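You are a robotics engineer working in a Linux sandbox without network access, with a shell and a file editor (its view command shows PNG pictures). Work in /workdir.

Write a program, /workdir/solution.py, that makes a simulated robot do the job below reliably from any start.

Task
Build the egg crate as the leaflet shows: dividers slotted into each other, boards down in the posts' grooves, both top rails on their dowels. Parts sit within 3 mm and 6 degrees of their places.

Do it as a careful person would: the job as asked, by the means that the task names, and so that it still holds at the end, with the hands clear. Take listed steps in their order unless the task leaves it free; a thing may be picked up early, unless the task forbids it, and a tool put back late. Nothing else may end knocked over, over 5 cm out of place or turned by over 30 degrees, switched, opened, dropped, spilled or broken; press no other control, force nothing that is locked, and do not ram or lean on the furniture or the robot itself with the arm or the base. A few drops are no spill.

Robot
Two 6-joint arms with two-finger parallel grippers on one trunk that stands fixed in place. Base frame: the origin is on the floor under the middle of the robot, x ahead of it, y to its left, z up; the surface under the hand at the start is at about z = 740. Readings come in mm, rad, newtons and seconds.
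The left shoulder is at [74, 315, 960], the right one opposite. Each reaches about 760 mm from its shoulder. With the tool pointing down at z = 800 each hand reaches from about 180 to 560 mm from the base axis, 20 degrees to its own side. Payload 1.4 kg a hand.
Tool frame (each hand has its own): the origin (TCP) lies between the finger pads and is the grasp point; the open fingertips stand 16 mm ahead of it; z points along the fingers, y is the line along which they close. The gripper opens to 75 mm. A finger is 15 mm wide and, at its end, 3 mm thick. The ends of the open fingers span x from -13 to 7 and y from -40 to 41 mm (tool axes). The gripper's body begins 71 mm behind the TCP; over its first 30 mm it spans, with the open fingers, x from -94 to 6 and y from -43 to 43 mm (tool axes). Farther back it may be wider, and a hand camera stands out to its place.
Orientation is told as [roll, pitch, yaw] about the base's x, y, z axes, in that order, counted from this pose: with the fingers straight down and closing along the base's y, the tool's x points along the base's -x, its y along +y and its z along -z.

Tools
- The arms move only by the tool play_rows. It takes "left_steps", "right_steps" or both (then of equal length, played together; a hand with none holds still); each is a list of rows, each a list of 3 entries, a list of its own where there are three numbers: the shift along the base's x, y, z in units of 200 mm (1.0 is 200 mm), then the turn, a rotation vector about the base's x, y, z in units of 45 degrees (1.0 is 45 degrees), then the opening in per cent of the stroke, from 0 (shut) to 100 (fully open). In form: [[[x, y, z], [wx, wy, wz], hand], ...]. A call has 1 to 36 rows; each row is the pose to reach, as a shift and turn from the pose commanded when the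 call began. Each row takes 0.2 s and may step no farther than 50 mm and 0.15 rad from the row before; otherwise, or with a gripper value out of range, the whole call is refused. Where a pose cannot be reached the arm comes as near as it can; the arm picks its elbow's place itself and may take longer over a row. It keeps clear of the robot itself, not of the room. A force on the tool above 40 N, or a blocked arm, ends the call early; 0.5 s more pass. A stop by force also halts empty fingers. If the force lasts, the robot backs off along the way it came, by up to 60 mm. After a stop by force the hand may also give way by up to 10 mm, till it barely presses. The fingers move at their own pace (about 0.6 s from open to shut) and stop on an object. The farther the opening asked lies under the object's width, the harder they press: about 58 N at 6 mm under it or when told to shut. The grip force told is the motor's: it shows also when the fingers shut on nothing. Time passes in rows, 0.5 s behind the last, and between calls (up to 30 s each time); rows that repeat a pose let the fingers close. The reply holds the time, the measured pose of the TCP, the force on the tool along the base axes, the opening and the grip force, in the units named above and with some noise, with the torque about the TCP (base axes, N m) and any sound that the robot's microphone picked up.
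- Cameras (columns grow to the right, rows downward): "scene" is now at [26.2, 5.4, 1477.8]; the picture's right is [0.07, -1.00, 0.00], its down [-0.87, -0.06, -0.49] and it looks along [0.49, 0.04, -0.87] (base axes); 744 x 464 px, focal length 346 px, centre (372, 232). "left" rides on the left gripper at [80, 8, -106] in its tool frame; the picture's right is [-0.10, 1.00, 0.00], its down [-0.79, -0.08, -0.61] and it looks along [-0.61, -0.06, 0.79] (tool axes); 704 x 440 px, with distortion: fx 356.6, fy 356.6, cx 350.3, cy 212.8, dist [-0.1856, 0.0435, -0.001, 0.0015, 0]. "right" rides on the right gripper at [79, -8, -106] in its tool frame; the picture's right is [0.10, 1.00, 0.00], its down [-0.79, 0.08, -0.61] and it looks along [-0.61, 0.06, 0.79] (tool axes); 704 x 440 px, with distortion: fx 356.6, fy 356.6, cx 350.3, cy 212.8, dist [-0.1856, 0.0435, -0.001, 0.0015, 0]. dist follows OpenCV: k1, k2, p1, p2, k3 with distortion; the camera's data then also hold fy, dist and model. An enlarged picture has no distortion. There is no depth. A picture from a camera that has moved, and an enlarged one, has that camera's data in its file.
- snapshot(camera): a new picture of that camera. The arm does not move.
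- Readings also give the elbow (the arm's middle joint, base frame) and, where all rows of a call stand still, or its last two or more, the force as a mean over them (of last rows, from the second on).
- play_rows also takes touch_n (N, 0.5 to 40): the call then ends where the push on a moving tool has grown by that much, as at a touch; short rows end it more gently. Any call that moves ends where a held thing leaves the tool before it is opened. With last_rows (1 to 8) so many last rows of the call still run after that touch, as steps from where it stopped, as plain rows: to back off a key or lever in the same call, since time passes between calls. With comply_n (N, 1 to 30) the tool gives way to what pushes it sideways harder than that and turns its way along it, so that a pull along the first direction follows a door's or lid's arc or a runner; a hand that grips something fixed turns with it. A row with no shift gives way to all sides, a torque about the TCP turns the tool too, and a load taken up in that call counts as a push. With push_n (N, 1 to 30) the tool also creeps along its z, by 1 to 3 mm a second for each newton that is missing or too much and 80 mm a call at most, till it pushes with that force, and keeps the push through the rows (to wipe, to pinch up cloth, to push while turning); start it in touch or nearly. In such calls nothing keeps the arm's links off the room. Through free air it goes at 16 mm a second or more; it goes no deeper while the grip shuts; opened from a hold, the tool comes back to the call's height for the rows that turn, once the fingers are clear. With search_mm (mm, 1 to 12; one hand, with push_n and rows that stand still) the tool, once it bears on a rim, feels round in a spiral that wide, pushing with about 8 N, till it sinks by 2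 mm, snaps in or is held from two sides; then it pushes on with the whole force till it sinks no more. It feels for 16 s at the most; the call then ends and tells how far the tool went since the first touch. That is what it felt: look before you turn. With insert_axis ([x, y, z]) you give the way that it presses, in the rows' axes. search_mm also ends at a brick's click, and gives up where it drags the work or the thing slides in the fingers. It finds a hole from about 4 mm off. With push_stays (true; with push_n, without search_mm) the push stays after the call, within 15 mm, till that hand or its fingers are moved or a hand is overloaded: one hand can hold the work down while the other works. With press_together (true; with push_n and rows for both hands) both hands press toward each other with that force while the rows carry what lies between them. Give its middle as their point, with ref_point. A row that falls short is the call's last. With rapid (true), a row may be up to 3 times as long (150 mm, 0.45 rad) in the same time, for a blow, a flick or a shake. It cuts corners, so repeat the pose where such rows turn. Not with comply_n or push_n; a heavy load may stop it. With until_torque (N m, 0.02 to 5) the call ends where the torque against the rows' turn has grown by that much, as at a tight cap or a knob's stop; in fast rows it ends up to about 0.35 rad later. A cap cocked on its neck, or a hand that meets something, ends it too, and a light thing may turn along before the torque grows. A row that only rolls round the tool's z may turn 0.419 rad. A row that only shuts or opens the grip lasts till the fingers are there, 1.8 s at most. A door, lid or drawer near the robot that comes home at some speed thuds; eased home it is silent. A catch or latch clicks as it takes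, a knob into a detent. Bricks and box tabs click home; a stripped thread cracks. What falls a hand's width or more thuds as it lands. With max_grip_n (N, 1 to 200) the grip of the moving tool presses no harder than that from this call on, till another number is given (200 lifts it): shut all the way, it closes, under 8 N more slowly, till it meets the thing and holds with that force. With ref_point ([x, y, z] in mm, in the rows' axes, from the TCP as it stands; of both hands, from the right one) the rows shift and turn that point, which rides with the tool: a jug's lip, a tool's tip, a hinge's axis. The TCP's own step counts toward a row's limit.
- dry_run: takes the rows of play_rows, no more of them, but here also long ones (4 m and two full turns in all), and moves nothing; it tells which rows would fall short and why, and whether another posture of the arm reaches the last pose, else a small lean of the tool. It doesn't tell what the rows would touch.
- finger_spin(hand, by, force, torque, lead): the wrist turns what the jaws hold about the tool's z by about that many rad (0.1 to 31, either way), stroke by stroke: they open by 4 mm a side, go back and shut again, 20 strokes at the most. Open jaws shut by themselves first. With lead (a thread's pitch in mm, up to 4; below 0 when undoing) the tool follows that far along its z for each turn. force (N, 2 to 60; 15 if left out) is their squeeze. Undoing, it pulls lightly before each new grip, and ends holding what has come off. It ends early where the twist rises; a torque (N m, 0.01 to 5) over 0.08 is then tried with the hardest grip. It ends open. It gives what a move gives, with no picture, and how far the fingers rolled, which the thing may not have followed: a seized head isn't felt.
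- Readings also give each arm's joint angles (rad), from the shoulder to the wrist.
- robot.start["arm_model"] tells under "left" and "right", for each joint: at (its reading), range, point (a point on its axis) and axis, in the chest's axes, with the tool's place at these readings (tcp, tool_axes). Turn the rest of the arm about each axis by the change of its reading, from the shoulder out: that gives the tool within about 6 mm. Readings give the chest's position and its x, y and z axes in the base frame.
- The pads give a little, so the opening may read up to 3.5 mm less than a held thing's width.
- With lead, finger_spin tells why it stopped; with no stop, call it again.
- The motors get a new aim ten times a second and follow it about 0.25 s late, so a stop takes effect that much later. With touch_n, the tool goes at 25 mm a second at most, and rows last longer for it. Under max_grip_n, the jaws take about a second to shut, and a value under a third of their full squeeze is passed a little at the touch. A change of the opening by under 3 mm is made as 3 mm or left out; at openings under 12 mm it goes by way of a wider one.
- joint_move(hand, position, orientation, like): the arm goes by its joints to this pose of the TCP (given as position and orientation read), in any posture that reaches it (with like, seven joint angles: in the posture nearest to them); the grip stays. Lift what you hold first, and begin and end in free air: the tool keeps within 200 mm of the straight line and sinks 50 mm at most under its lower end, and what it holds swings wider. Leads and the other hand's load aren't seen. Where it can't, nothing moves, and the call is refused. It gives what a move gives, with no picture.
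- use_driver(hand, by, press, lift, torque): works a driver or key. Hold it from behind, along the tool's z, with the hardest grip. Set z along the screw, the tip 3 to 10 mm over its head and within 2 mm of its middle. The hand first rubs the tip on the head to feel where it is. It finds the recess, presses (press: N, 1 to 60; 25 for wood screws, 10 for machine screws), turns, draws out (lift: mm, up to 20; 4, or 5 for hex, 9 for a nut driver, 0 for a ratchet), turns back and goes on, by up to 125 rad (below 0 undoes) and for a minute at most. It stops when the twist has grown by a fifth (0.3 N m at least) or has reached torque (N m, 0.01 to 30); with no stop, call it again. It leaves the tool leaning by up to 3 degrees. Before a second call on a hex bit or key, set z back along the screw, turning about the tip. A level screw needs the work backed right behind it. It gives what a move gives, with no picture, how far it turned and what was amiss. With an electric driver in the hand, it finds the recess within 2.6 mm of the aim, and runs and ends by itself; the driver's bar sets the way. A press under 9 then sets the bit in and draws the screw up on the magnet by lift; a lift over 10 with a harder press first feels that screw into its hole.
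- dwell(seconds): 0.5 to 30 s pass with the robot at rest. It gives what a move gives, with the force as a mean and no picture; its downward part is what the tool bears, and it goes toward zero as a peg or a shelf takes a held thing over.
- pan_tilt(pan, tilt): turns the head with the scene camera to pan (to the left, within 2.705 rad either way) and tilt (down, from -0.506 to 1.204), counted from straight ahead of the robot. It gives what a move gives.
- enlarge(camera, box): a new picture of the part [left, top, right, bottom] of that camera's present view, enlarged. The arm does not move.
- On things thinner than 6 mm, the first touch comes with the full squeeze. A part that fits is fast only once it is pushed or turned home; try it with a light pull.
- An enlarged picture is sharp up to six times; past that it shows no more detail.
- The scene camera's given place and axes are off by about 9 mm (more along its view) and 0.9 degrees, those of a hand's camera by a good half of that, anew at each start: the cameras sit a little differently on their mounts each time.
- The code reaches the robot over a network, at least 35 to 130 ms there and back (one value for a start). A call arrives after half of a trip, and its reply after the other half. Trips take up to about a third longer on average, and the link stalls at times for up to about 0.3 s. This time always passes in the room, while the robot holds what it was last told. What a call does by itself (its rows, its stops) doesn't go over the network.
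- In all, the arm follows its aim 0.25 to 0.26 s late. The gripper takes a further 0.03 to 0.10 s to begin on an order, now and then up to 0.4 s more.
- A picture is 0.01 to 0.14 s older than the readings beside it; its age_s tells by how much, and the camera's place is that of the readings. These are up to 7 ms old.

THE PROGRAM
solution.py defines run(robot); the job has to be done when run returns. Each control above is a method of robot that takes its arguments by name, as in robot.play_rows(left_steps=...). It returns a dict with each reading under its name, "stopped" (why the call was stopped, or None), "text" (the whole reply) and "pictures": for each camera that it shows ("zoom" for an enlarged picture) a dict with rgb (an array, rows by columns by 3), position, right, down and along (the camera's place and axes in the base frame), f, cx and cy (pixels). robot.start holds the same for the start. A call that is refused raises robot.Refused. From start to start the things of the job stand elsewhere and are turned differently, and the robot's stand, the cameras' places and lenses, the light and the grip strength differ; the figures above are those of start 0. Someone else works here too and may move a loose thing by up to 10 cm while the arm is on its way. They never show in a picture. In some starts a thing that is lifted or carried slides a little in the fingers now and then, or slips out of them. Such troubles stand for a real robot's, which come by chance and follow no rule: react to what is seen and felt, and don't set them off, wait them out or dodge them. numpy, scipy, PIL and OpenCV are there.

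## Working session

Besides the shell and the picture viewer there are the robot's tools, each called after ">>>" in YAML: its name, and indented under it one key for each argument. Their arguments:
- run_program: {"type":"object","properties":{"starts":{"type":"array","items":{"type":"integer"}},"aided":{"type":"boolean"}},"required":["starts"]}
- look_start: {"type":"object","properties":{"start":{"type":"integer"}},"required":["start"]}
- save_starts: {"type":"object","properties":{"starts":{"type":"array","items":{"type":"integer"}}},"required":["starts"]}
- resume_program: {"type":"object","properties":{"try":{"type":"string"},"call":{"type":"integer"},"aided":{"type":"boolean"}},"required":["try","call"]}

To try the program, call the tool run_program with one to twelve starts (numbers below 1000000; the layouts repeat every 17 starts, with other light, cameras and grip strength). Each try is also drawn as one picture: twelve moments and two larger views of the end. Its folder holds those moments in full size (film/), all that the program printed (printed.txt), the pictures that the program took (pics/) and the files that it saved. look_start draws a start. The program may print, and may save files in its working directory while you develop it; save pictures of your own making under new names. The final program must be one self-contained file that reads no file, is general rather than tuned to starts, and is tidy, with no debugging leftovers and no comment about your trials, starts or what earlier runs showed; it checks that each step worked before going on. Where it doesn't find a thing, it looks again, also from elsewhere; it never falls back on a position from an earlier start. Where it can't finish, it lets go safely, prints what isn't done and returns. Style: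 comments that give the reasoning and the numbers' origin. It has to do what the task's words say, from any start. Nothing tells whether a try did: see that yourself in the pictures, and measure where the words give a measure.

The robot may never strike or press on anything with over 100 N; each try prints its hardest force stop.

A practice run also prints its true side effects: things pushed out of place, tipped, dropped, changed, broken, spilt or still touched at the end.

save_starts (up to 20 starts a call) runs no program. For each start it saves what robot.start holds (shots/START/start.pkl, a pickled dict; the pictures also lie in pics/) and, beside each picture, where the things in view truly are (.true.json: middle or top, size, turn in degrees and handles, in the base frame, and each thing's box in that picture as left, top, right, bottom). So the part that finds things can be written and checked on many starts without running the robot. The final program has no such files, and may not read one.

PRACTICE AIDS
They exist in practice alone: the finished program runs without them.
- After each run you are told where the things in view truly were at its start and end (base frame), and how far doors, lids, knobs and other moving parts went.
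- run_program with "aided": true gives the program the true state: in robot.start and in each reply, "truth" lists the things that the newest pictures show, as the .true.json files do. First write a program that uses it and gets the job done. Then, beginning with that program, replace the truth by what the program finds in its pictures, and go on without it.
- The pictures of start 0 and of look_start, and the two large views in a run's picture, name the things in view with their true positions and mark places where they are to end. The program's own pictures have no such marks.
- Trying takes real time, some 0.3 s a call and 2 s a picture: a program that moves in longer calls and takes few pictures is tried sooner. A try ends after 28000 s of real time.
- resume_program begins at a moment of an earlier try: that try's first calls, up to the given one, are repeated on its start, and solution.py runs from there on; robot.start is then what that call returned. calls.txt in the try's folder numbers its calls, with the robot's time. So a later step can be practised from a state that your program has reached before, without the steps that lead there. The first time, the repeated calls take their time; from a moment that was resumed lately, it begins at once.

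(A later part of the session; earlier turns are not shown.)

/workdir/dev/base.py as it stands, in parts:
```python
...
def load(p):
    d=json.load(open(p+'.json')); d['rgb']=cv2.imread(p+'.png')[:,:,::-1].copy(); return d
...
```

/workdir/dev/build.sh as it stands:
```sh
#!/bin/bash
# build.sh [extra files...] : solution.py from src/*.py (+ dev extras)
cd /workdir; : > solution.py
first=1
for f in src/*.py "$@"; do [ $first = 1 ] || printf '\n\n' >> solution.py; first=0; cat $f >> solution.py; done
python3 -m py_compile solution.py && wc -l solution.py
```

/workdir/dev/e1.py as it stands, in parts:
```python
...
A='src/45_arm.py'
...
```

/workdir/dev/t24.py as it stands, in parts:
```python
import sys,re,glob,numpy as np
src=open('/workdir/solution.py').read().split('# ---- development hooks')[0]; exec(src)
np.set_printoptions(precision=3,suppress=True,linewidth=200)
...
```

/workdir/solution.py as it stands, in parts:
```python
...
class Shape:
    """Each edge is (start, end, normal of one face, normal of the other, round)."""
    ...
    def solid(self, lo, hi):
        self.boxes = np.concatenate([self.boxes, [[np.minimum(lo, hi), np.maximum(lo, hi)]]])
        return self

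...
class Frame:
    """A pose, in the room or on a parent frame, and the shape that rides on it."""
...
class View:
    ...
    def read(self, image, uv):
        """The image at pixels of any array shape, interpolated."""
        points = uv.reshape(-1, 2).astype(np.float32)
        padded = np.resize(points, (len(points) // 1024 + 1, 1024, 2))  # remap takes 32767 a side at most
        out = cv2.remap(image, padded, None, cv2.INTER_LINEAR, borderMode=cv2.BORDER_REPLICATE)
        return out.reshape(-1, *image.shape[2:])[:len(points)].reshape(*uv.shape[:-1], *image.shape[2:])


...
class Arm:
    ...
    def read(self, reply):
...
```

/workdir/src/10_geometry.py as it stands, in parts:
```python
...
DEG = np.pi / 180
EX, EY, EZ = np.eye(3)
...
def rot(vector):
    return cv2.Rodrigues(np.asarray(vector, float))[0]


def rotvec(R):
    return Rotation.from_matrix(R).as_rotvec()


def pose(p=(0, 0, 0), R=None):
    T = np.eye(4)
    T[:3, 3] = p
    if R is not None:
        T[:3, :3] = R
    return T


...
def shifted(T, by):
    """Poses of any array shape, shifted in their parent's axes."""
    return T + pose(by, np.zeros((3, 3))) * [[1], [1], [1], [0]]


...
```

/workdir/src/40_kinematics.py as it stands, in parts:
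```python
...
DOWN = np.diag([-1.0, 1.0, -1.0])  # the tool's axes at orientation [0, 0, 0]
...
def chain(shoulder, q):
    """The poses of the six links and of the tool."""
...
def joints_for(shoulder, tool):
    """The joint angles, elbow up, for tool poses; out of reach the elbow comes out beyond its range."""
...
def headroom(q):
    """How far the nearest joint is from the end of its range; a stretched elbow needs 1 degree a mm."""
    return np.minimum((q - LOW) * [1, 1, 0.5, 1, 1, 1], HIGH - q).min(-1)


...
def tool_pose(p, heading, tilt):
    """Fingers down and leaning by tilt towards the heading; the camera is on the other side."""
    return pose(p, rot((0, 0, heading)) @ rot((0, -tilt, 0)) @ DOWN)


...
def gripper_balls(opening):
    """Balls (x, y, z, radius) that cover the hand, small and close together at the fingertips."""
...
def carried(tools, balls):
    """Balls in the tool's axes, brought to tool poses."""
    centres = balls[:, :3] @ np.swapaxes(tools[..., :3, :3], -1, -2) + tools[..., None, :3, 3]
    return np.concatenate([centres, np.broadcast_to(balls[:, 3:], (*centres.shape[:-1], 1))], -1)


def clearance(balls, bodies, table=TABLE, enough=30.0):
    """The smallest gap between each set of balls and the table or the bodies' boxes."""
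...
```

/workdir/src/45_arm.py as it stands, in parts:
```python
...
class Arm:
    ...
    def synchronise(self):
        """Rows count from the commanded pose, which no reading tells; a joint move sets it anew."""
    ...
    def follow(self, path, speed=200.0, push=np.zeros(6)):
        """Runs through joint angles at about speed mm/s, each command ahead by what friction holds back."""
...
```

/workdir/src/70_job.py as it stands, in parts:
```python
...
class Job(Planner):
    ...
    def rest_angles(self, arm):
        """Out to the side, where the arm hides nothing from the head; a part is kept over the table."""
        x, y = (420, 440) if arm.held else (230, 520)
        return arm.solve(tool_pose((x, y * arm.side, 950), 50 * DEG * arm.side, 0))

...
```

View /workdir/dev/a.png

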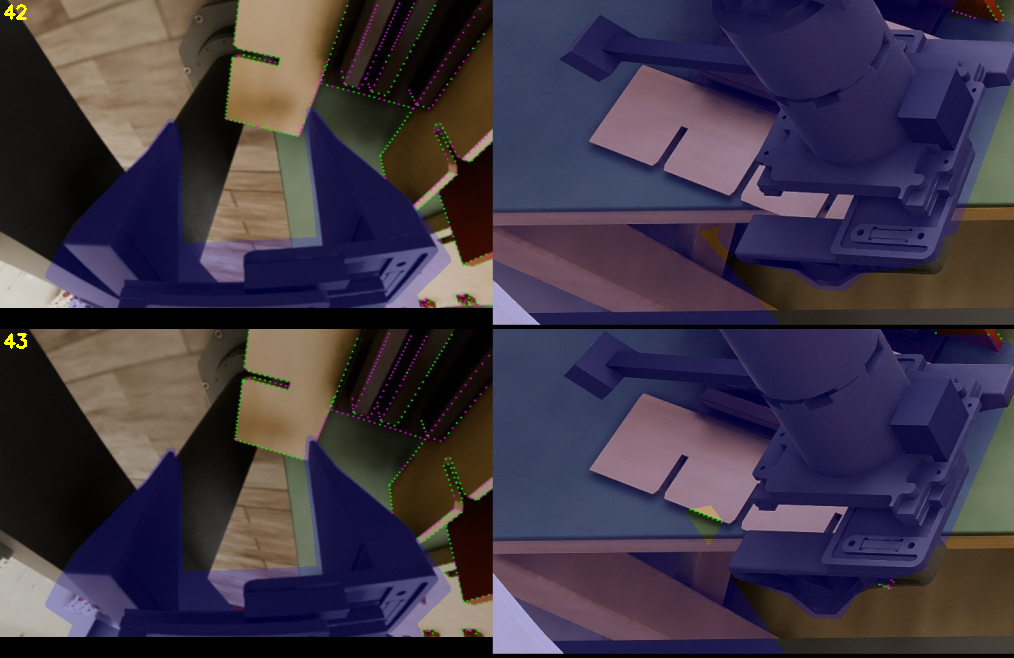

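```bash
cd /workdir && cat > dev/e12.py <<'E'
import pickle
def run(robot):
    job=Job(robot); rng=np.random.default_rng(1); out=[]
    for arm in job.arms: arm.synchronise(); arm.follow([job.rest_angles(arm)])
    arm=job.left; arm.follow([joints_for(arm.shoulder,tool_pose((330,200,950),0,0))])
    O=chain(arm.shoulder,arm.aim)[-1]
    while len(out)<900:
        R=rot(EZ*rng.uniform(-np.pi,np.pi))@rot(EX*rng.normal()*15*DEG)@rot(-EY*rng.uniform(-30,55)*DEG)@DOWN
        T=pose((rng.uniform(170,380),rng.uniform(-50,560),rng.uniform(752,850)),R)
        q=joints_for(arm.shoulder,T)
        if headroom(q)<3*DEG: continue
        g=clearance(carried(T,gripper_balls(20)),[job.trunk],table=0,enough=200)
        if g<-25 or g>110: continue
        rows=[[((A[:3,3]-O[:3,3])/200).tolist(),(rotvec(A[:3,:3]@O[:3,:3].T)/(45*DEG)).tolist(),30] for A in(shifted(T,(60,0,950-T[2,3])),shifted(T,(60,0,0)),T)]
        try: t=robot.dry_run(left_steps=rows)['text']
        except robot.Refused as e: t='REFUSED '+str(e)
        out.append((T,q,g,t))
    pickle.dump(out,open('dry.pkl','wb'))
    for o in out[:6]: print(o[0][:3,3].round(),round(o[2]),o[3][:400])
E
dev/build.sh dev/e12.py
```

```text
2574 solution.py
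```

>>> run_program:
  starts: [13]

```text
start 13: the program ran to its end; ended at 54 s after 905 calls; force stops 0; side effects: none; picture: runs/023_start13/film.png
truly, at the start (base frame, mm): egg crate floor middle [467.0, 25.0, 754.0], turned 94.0 degrees; corner post middle [622.0, 363.0, 790.0], turned 80.0 degrees; corner post middle [612.0, 306.0, 790.0], turned 170.0 degrees; corner post middle [602.0, 249.0, 790.0], turned 80.0 degrees; long divider middle [313.0, 351.0, 773.0], turned -109.0 degrees; long side board middle [385.0, 327.0, 782.0], turned -109.0 degrees; end board middle [538.0, -217.0, 782.0], turned -83.0 degrees; top rail middle [373.0, -225.0, 747.0], turned -89.0 degrees; long divider middle [349.0, 339.0, 773.0], turned -109.0 degrees; long side board middle [421.0, 315.0, 782.0], turned -109.0 degrees; end board middle [576.0, -212.0, 782.0], turned -83.0 degrees; top rail middle [701.0, -180.0, 747.0], turned 72.0 degrees; cross divider middle [425.0, -231.0, 773.0], turned -83.0 degrees; cross divider middle [463.0, -226.0, 773.0], turned -83.0 degrees; cross divider middle [501.0, -221.0, 773.0], turned -83.0 degrees; short slotted stand middle [367.0, 333.0, 751.0], turned -109.0 degrees
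truly, at the end (base frame, mm): egg crate floor middle [467.0, 25.0, 754.0], turned 94.0 degrees; corner post middle [632.0, 421.0, 790.0], turned 170.0 degrees; corner post middle [622.0, 363.0, 790.0], turned 80.0 degrees; corner post middle [612.0, 306.0, 790.0], turned 170.0 degrees; corner post middle [602.0, 249.0, 790.0], turned 80.0 degrees; long divider middle [313.0, 351.0, 773.0], turned -109.0 degrees; long side board middle [385.0, 327.0, 782.0], turned -109.0 degrees; end board middle [538.0, -217.0, 782.0], turned -83.0 degrees; top rail middle [373.0, -225.0, 747.0], turned -89.0 degrees; long divider middle [349.0, 339.0, 773.0], turned -109.0 degrees; long side board middle [421.0, 315.0, 782.0], turned -109.0 degrees; end board middle [576.0, -212.0, 782.0], turned -83.0 degrees; top rail middle [701.0, -180.0, 747.0], turned 72.0 degrees; cross divider middle [425.0, -231.0, 773.0], turned -83.0 degrees; cross divider middle [463.0, -226.0, 773.0], turned -83.0 degrees; cross divider middle [501.0, -221.0, 773.0], turned -83.0 degrees
[265.  32. 792.] 51 every row is in reach
[229. 246. 848.] 36 every row is in reach
[333. 324. 842.] 32 every row is in reach
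[335.  67. 831.] 107 every row is in reach
[222. 419. 773.] -6 left hand would fall short: row 3 (row 3: the arm would meet the robot's body; short by 23.0 mm and 0.0 rad; no clear posture reaches the last pose from here; it does with the tool turned by [0.087, 0.227, 0.087] rad about the base axes)
[258. 356. 797.] 41 every row is in reach
```

```bash
cd /workdir && cat > dev/t25.py <<'E'
import pickle,re,collections,numpy as np
exec(open('/workdir/solution.py').read().split('import pickle')[0])
np.set_printoptions(precision=0,suppress=True,linewidth=200)
D=pickle.load(open('/workdir/runs/023_start13/dry.pkl','rb'))
why=[re.sub(r'[\d.]+','#',(re.findall(r'row 3: ([^;]*);',d[3]) or ['ok'])[0]) for d in D]
print(collections.Counter(why))
g=np.array([d[2] for d in D]); bad=np.array([w!='ok' for w in why])
for lo in range(-25,110,10): s=(g>=lo)&(g<lo+10); print(lo,s.sum(),bad[s].sum())
B=gripper_balls(20)
tr=Frame(np.eye(4), Shape().solid((-300, -520, 800), (175, 520, 865)))
for d,w in zip(D,why):
    if w!='ok' and d[2]>8:
        T,q=d[:2]; b=carried(T,B); gs=clearance(b[:,None],[tr],table=0,enough=200)
        print(T[:3,3],'q',q/DEG,'g %.0f'%d[2],'ball',B[gs.argmin()],'cam',b[-1,:3],w[14:],re.findall(r'row 3:[^;]*; short by ([\d.]+ mm and [\d.]+)',d[3]))
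E
python3 dev/t25.py | head -70
```

```text
Counter({'ok': 767, "the arm would meet the robot's body": 133})
-25 90 51
-15 98 54
-5 73 22
5 80 6
15 72 0
25 85 0
35 83 0
45 77 0
55 54 0
65 45 0
75 48 0
85 38 0
95 46 0
105 11 0
[210. 396. 828.] q [ 21. -10.  61.  40.  -3.  87.] g 8 ball [  7. -25. -36.   0.] cam [172. 478. 935.] meet the robot's body ['5.0 mm and 0.0']
```

```bash
cd /workdir && cat > /tmp/t.py <<'E'
import numpy as np
exec(open('/workdir/solution.py').read().split('import pickle')[0])
np.set_printoptions(precision=0,suppress=True,linewidth=200)
tr=Frame(np.eye(4), Shape().solid((-300, -520, 800), (175, 520, 865)))
for l in open('/workdir/runs/021_start13/pulses.txt'):
    v=np.array(l.split(),float)
    if 150<v[0]<170:
        q=v[4:10]*DEG; T=chain(pose((60,300,960)),q)[-1]; b=carried(T,gripper_balls(64)); gs=clearance(b[:,None],[tr],table=0,enough=200)
        print(v[0],q/DEG,T[:3,3],T[:3,2]*10,gs.min().round(),gripper_balls(64)[gs.argmin()],b[-1,:3],(v[10:16]*10).round(),(v[22:]*10).round())
E
python3 /tmp/t.py; grep -A14 "155 .*TEXT" runs/021_start13/log.txt | head -12; grep errors runs/021_start13/log.txt; python3 -c "
import pickle;s=pickle.load(open('/workdir/shots/0/start.pkl','rb'));print(s['arm_model']['left']['point'][0],s['chest position'])"
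```

```text
156.0 [-22.   3.  65.  21.   1.  73.] [239. 278. 780.] [  0.   0. -10.] -3.0 [-82. -44. -78.  14.] [243. 361. 893.] [ 21.  35.   0. -34. -23.  31.] [ 23.   5.  -2.   5. -22.  36.]
157.0 [-19.   3.  65.  22.  -1.  77.] [238. 279. 778.] [  0.  -0. -10.] -4.0 [-82. -44. -78.  14.] [247. 366. 888.] [  5.  31.   0. -36.  -7.   0.] [ 8.  5. -1.  3. -6.  1.]
158.0 [-19.   4.  65.  22.  -2.  77.] [236. 281. 777.] [ -0.  -0. -10.] -4.0 [-82. -44. -78.  14.] [246. 368. 886.] [ -3.  28.   0. -38.   0.   0.] [-0.  1. -1.  2.  1. -0.]
159.0 [-19.   4.  64.  22.  -2.  77.] [236. 281. 777.] [ -0.  -0. -10.] -4.0 [-82. -44. -78.  14.] [246. 368. 886.] [ -3.  28.   0. -38.   0.   0.] [-4.  1. -0. -1.  1. -1.]
163.0 [-19.   4.  64.  23.  -2.  77.] [234. 281. 777.] [ -0.  -0. -10.] -5.0 [-82. -44. -78.  14.] [245. 368. 887.] [ 20.  51.   0. -56. -23.  29.] [ 49.   2. -25.  54. -42.  57.]
164.0 [-14.   4.  62.  28.  -6.  83.] [233. 284. 781.] [ -1.  -1. -10.] -1.0 [-82. -44. -78.  14.] [252. 378. 885.] [ -6.  62.   3. -75.   0.   0.] [ 16.  20. -21.  23.  -5.  19.]
165.0 [-12.   6.  60.  30.  -6.  84.] [234. 288. 781.] [ -1.  -1. -10.] 4.0 [-82. -44. -78.  14.] [258. 381. 884.] [-16.  58.   5. -76.   0. -10.] [  4.  21. -17.  17.  -3.   7.]
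166.0 [-12.   8.  58.  32.  -7.  85.] [234. 288. 780.] [ -2.  -1. -10.] 7.0 [-82. -44. -78.  14.] [261. 381. 882.] [-17.  52.   7. -76.   0. -14.] [  2.  13. -15.  16.  -1.   4.]
169.0 [-12.   9.  57.  34.  -7.  86.] [235. 288. 781.] [ -2.  -1. -10.] 10.0 [-74. -54. -55.   0.] [265. 381. 882.] [-10.  49.   9. -75. -11.  -7.] [  8.  17. -11.  14. -22.   8.]
 155  239.1     TEXT clock: 239.1
left_position: [239.0, 277.6, 780.3]
left_orientation: [0.028, 0.011, -1.658]
left_ft_force: [-0.8, 0.3, 1.7]
left_wrist_torque: [0.0, 0.0, 0.01]
left_gripper_width: 75.0
left_finger_force: 0.0
left_joint angles: [0.379, 0.047, 0.0, 2.702, 0.368, 1.588, -1.279]
left_elbow: [90.2, 288.0,
 159  243.7     settle [1.5 -3.9 -14.8 1.0 0.4 -0.9] 4 pulses -> 4.69 [3.0 -6.8 -11.3 3.2 -1.8 0.0]
 161  243.7        seek moved short stand [0.1 0.1 0.0 -0.0 -0.0 -0.0]
 161  243.7     look#41 0.6s 404/0.63 hand[-0.1 0.8 -0.2 -0.1 -0.1 -0.1] long  83/0.87[0.3 0.0 0.0] @[301.4 353.0 -109.4] z776.4
  25   50.7   left errors [0.9 0.7 0.2 1.6 -1.1 -0.6 0.0 0.0 0.0 0.3 -0.0 0.0] [13.1 -2.6 5.2 -0.1 -0.1 0.1] [-1.3 0.8 -0.1 0.1 0.0 -0.1]
  25   50.7   right errors [-0.2 0.2 0.1 0.2 0.4 -0.1 0.0 0.0 0.0 0.4 -0.0 0.0] [10.6 1.2 1.0 -0.2 -0.1 -0.0] [-0.4 -1.3 -0.2 -0.0 -0.7 0.1]
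[60.0, 300.0, -40.9] [0.0, 0.0, 960.0]
```

```bash
cd /workdir && ls src dev && wc -l src/* && cat dev/build.sh && cat src/45_arm*
```

```text
dev:
a.png
b.png
bak
base.py
build.sh
crop.py
drop.py
e1.py
e10.py
e11.py
e12.py
e2.py
e3.py
e4.py
e5.py
e6.py
e7.py
e8.py
e9.py
ed.py
ev.py
fit4.pkl
groups.pkl
hook.py
kin0.py
kin_data.pkl
lay.py
layouts.pkl
lg.sh
m0.png
m1.png
m2.png
mont.py
montage.py
p1.py
p2.py
shapes0.py
slips.py
st.py
t1.py
t10.py
t11.py
t12.py
t13.py
t14.py
t15.py
t16.py
t17.py
t18.py
t19.py
t2.py
t20.py
t21.py
t22.py
t23.py
t24.py
t25.py
t3.py
t4.py
t5.py
t6.py
t7.py
t8.py
t9.py

src:
10_geometry.py
20_parts.py
30_vision.py
35_finding.py
37_fallen.py
40_kinematics.py
45_arm.py
50_bench.py
60_plan.py
70_job.py
   170 src/10_geometry.py
   151 src/20_parts.py
   292 src/30_vision.py
   140 src/35_finding.py
   132 src/37_fallen.py
   158 src/40_kinematics.py
   217 src/45_arm.py
   252 src/50_bench.py
   496 src/60_plan.py
   527 src/70_job.py
  2535 total
#!/bin/bash
# build.sh [extra files...] : solution.py from src/*.py (+ dev extras)
cd /workdir; : > solution.py
first=1
for f in src/*.py "$@"; do [ $first = 1 ] || printf '\n\n' >> solution.py; first=0; cat $f >> solution.py; done
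python3 -m py_compile solution.py && wc -l solution.py
# ----------------------------------------------------------------------------
# Driving a soft arm with friction, whose readings are off by degrees
# ----------------------------------------------------------------------------
ROW = 0.2
# Measured on the arms: how far a joint trails its command in steady motion; the shortest pulse that
# moves it at all, forth and back, with what each N m of load adds to that; the share of the rest
# of a pulse that it then follows, and how much that scatters.
TRAIL = np.array([0.42, 1.5, 0.9, 1.35, 1.15, 0.7]) * DEG
BREAKAWAY = np.array([[0.7, 0.28, 0.85, 1.34, 1.26, 0.91], [0.7, 0.1, 1.4, 1.46, 1.26, 0.91]]) * DEG
LOAD_FRICTION, LOAD_HELP = np.array([[0, 0.19, 0, 0.14, 0, 0], [0, 0.05, 0, 0.22, 0, 0]]) * DEG
FOLLOWS = np.array([0.85, 1.0, 0.77, 0.78, 0.74, 0.73])
SCATTER = np.array([0.07, 0.11, 0.16, 0.16, 0.13, 0.1]) * DEG
STIFFNESS = np.array([80, 80, 80, 10, 10, 10]) * 1000.0  # N mm per rad, from the give under known loads
PLAY = np.array([0.16, 0, 0, 0, 0.09, 0.1]) * DEG  # gravity takes up the play of the three pitch joints
SUBSETS = (np.arange(1, 64)[:, None] >> np.arange(6)) & 1 > 0


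class Halt(Exception):
    """Something that the step in hand cannot go on from."""


def gravity_torques(frames):
    """The weight's torque on each joint in N m, with rough masses: it only scales the fitted sag."""
    at = [T[..., :3, 3] for T in frames]
    hand = at[6] - 40 * frames[6][..., :3, 0] - 85 * frames[6][..., :3, 2]
    loads = [(1, (at[1] + at[2]) / 2, 0.0137), (2, (at[2] + at[3]) / 2, 0.0098), (3, (at[3] + at[4]) / 2, 0.0044),
             (4, at[4], 0.0039), (5, hand, 0.0069)]
    return np.stack([sum((np.cross(c - at[j], -EZ * weight) * frames[j][..., :3, AXES[j]]).sum(-1)
                         for link, c, weight in loads if link >= j) for j in range(6)], -1)


class Arm:
    def __init__(self, robot, name):
        self.robot, self.name = robot, name
        self.side = 1 if name == "left" else -1
        x, y, _ = robot.start["arm_model"][name]["point"][0]
        self.shoulder = pose((x, y, round(robot.start["chest position"][2])))
        # The readings' errors, estimated from pictures as the work goes on: joint offsets, sag per
        # N m, the place of the shoulder and that of the fingers on the flange.
        self.errors = np.zeros(24)
        self.errors[9] = 0.4 * DEG
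        self.doubt = np.diag(np.r_[np.full(6, 1.8 * DEG), np.array([0.01, 0.1, 0.15, 0.4, 0.3, 0.3]) * DEG,
                                   spread((12, 12, 7), 0.5), spread(2, 0.6)] ** 2)
        self.stickiness = np.zeros((2, 6))  # what this arm needs beyond BREAKAWAY
        self.hand, self.held, self.grip = Frame(np.eye(4)), None, 100.0
        self.q = self.aim = self.partner = None
        self.slack = np.zeros(6)
        self.read(robot.start)
        self.aim, self.in_step = self.q, False
        given = inv(chain(self.shoulder, self.q)[-1]) @ given_pose(robot.start["pictures"][name])
        self.camera = Frame(given, parent=self.hand)

    # -- where the hand truly is
    def bias(self, q, errors):
        return errors[:6] + errors[6:12] * gravity_torques(chain(self.shoulder, q)) + self.slack

    def links(self, q, errors=None):
        """The true poses of the links and the tool at the readings q."""
        errors = self.errors if errors is None else errors
        frames = chain(nudge(self.shoulder, errors[12:18]), q + self.bias(q, errors))
        return frames[:6] + [nudge(frames[6], errors[18:])]

    def solve(self, tools):
        """The readings at which the tool truly has these poses."""
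        q = joints_for(nudge(self.shoulder, self.errors[12:18]), tools @ inv(nudge(np.eye(4), self.errors[18:])))
        return q - self.bias(q - self.errors[:6], self.errors)

    def error_slopes(self):
        here = self.links(self.q)[-1]
        return np.array([twist_between(here, self.links(self.q, self.errors + 1e-4 * e)[-1])
                         for e in np.eye(24)]).T * 1e4

    def hand_doubt(self):
        H = self.error_slopes()
        return H @ self.doubt @ H.T

    def learn(self, covariance, widen):
        """Takes over the hand's pose as fitted to pictures, with hand_doubt() * widen as prior (a Kalman step)."""
        self.doubt = self.doubt * widen
        H = self.error_slopes()
        prior = H @ self.doubt @ H.T
        gain = self.doubt @ H.T @ np.linalg.inv(prior)
        self.doubt = self.doubt - gain @ (prior - covariance) @ gain.T
        for _ in range(2):
            self.errors = self.errors + gain @ twist_between(self.links(self.q)[-1], self.hand.local)
        self.hand.local = self.links(self.q)[-1]

    def read(self, reply):
        R = Rotation.from_euler("xyz", reply[self.name + "_orientation"]).as_matrix() @ DOWN
        before, self.q = self.q, joints_for(self.shoulder, pose(reply[self.name + "_position"], R))
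        self.width = reply[self.name + "_gripper_width"]
        if before is not None:
            moved = self.q - before
            self.slack = np.clip(self.slack - moved, -PLAY, PLAY)
            # What the model leaves out, about 0.1 degrees a joint, changes as the arm moves.
            self.doubt[:6, :6] += np.eye(6) * (0.1 * DEG) ** 2 * min(1, 0.001 + np.abs(moved).max() / 0.2)
        self.hand.local = self.links(self.q)[-1]

    def has_lost(self):
        """The thinnest part reads 3 mm between the pads."""
        return self.held is not None and self.width < 1.2

    # -- commands
    def play(self, aims, **options):
        """Commands one row for each set of joint angles. Tells whether all rows ran."""
        limit = np.array([47, 0.14]) * (3 if options.get("rapid") else 1)  # a little under what a row may step
        rows = []
        for aim in np.clip(aims, LOW - [0, 0, 6 * DEG, 0, 0, 0], HIGH):
            last = rows[-1] if rows else self.aim
            for parts in range(1, 100):
                between = np.linspace(last, aim, parts + 1)
                tools = chain(self.shoulder, between)[-1]
                steps = np.array([twist_between(A, B) for A, B in zip(tools, tools[1:])])
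                if (np.linalg.norm(steps.reshape(-1, 2, 3), axis=2) < limit).all():
                    break
            rows += list(between[1:])
        for i in range(0, len(rows), 36):
            origin, *tools = chain(self.shoulder, np.array([self.aim] + rows[i:i + 36]))[-1]
            steps = [[((T[:3, 3] - origin[:3, 3]) / 200).tolist(),
                      (rotvec(T[:3, :3] @ origin[:3, :3].T) / (45 * DEG)).tolist(), self.grip] for T in tools]
            reply = self.robot.play_rows(**{self.name + "_steps": steps}, **options)
            self.read(reply)
            self.partner.read(reply)
            self.aim = rows[i:i + 36][-1]
            if reply["stopped"]:
                print(f"The {self.name} arm stopped: {reply['stopped']}")
                self.aim, self.in_step = self.q, False
            if "left the tool" in (reply["stopped"] or "") or self.has_lost() or self.partner.has_lost():
                raise Halt("a part has slipped out of the fingers")
            if reply["stopped"]:
                return False
        return True

    def synchronise(self):
        """Rows count from the commanded pose, which no reading tells; a joint move sets it anew."""
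        T = chain(self.shoulder, self.q)[-1]
        try:
            reply = self.robot.joint_move(hand=self.name, position=T[:3, 3].tolist(),
                                          orientation=Rotation.from_matrix(T[:3, :3] @ DOWN).as_euler("xyz").tolist())
        except self.robot.Refused:
            return
        self.aim, self.in_step = self.q, True
        self.read(reply)

    def open_to(self, opening):
        self.grip = float(np.clip(100 * opening / STROKE, 0, 100))
        return self.play([self.q] * 3)

    def follow(self, path, speed=200.0, push=np.zeros(6)):
        """Runs through joint angles at about speed mm/s, each command ahead by what friction holds back."""
        path = np.vstack([self.q, path])
        tools = chain(self.shoulder, path)[-1]
        legs = np.maximum(np.linalg.norm(np.diff(tools[:, :3, 3], axis=0), axis=1),
                          np.abs(np.diff(path, axis=0)).max(1) * 330)
        way = np.r_[0, np.cumsum(legs + 1e-6)]
        count = int(way[-1] / (speed * ROW)) + 3
        pace = np.minimum(np.minimum(np.arange(count), np.arange(count)[::-1]) + 0.7, 2.5)
        marks = np.r_[0, np.cumsum(pace)] / pace.sum() * way[-1]
        q = np.stack([np.interp(marks, way, joint) for joint in path.T], 1)
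        # A joint that has next to no way to go is better left sticking.
        left = np.array([q[min(i + 3, count)] - q[max(i - 3, 0)] for i in range(1, count + 1)])
        lead = TRAIL * np.sign(np.diff(q, axis=0)) * (np.abs(left) > 0.15 * DEG)
        return self.play(np.vstack([q[1:] + lead, q[-1] + lead[-1], q[-1]]) + push)

    def line(self, start, goal, count=8):
        """Joint angles along the straight way between two true tool poses."""
        turn = rotvec(goal[:3, :3] @ start[:3, :3].T)
        return self.solve(np.array([pose(start[:3, 3] + s * (goal[:3, 3] - start[:3, 3]), rot(s * turn) @ start[:3, :3])
                                    for s in np.arange(1, count + 1) / count]))

    def glide(self, goal, speed=60.0, **options):
        return self.follow(self.line(self.hand.world, goal), speed, **options)

    def pressing(self, force, point):
        """The lead of the joints' commands that makes a point of the hand exert a force."""
        return force @ point_slopes(self.links(self.q), point)[0] / STIFFNESS

    def pulse(self, change):
        """Moves joints by little: a short command past their friction, then back to where they should be."""
        way = (change < 0).astype(int), np.arange(6)
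        load = gravity_torques(chain(self.shoulder, self.q))
        breakaway = (BREAKAWAY + self.stickiness)[way] + LOAD_FRICTION * np.abs(load) - LOAD_HELP * load * np.sign(change)
        size = breakaway + np.abs(change) / FOLLOWS
        before = self.q
        done = self.play([before + np.sign(change) * size] * 2 + [before + change], rapid=True)
        short = (np.abs(change) - (self.q - before) * np.sign(change)) * (change != 0)
        stuck = (change != 0) & (np.abs(self.q - before) < 0.08 * DEG)
        self.stickiness[way] += np.clip(0.35 * short / FOLLOWS, -0.2 * DEG, 0.2 * DEG) + 0.05 * DEG * stuck
        self.stickiness = np.clip(self.stickiness, -0.6 * DEG, 0.8 * DEG)
        return done

    def settle(self, goal, measure, pulses=12):
        """Pulses the tool towards goal till measure @ (its twist from there) is within 1 in every row."""
        caution, last, best = 1.0, np.inf, np.inf
        for attempt in range(pulses + 1):
            miss = measure @ twist_between(goal, self.hand.world)
            worst = np.abs(miss).max()
            best = min(best, worst)
            # A miss that has grown and stays is a sign of contact, which more pulses only make worse.
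            if worst < 1 or attempt == pulses or min(worst, last) > best + 3 and attempt:
                return worst
            caution, last = caution * 0.4 if 0.8 < worst / last < 1.25 else 1.0, worst
            frames = self.links(self.q)
            axes = np.array([T[:3, axis] for T, axis in zip(frames, AXES)]).T
            slopes = measure @ np.vstack([goal[:3, :3].T @ point_slopes(frames, frames[6][:3, 3])[0],
                                          goal[:3, :3].T @ axes])
            # Every joint that moves adds its own scatter, so as few are moved as will do, more if it stalls.
            options = []
            for used in SUBSETS:
                A = slopes[:, used]
                reach = (A * A).sum(0)
                change = np.zeros(6)
                change[used] = -np.linalg.solve(A.T @ A + np.diag(0.04 * reach + 1.0), A.T @ miss)
                scatter = (reach * (SCATTER[used] ** 2 + (0.2 * change[used]) ** 2)).sum()
                options.append((((miss + slopes @ change) ** 2).sum() + caution * scatter, change))
            if not self.pulse(min(options, key=lambda option: option[0])[1]):
                return np.inf
```

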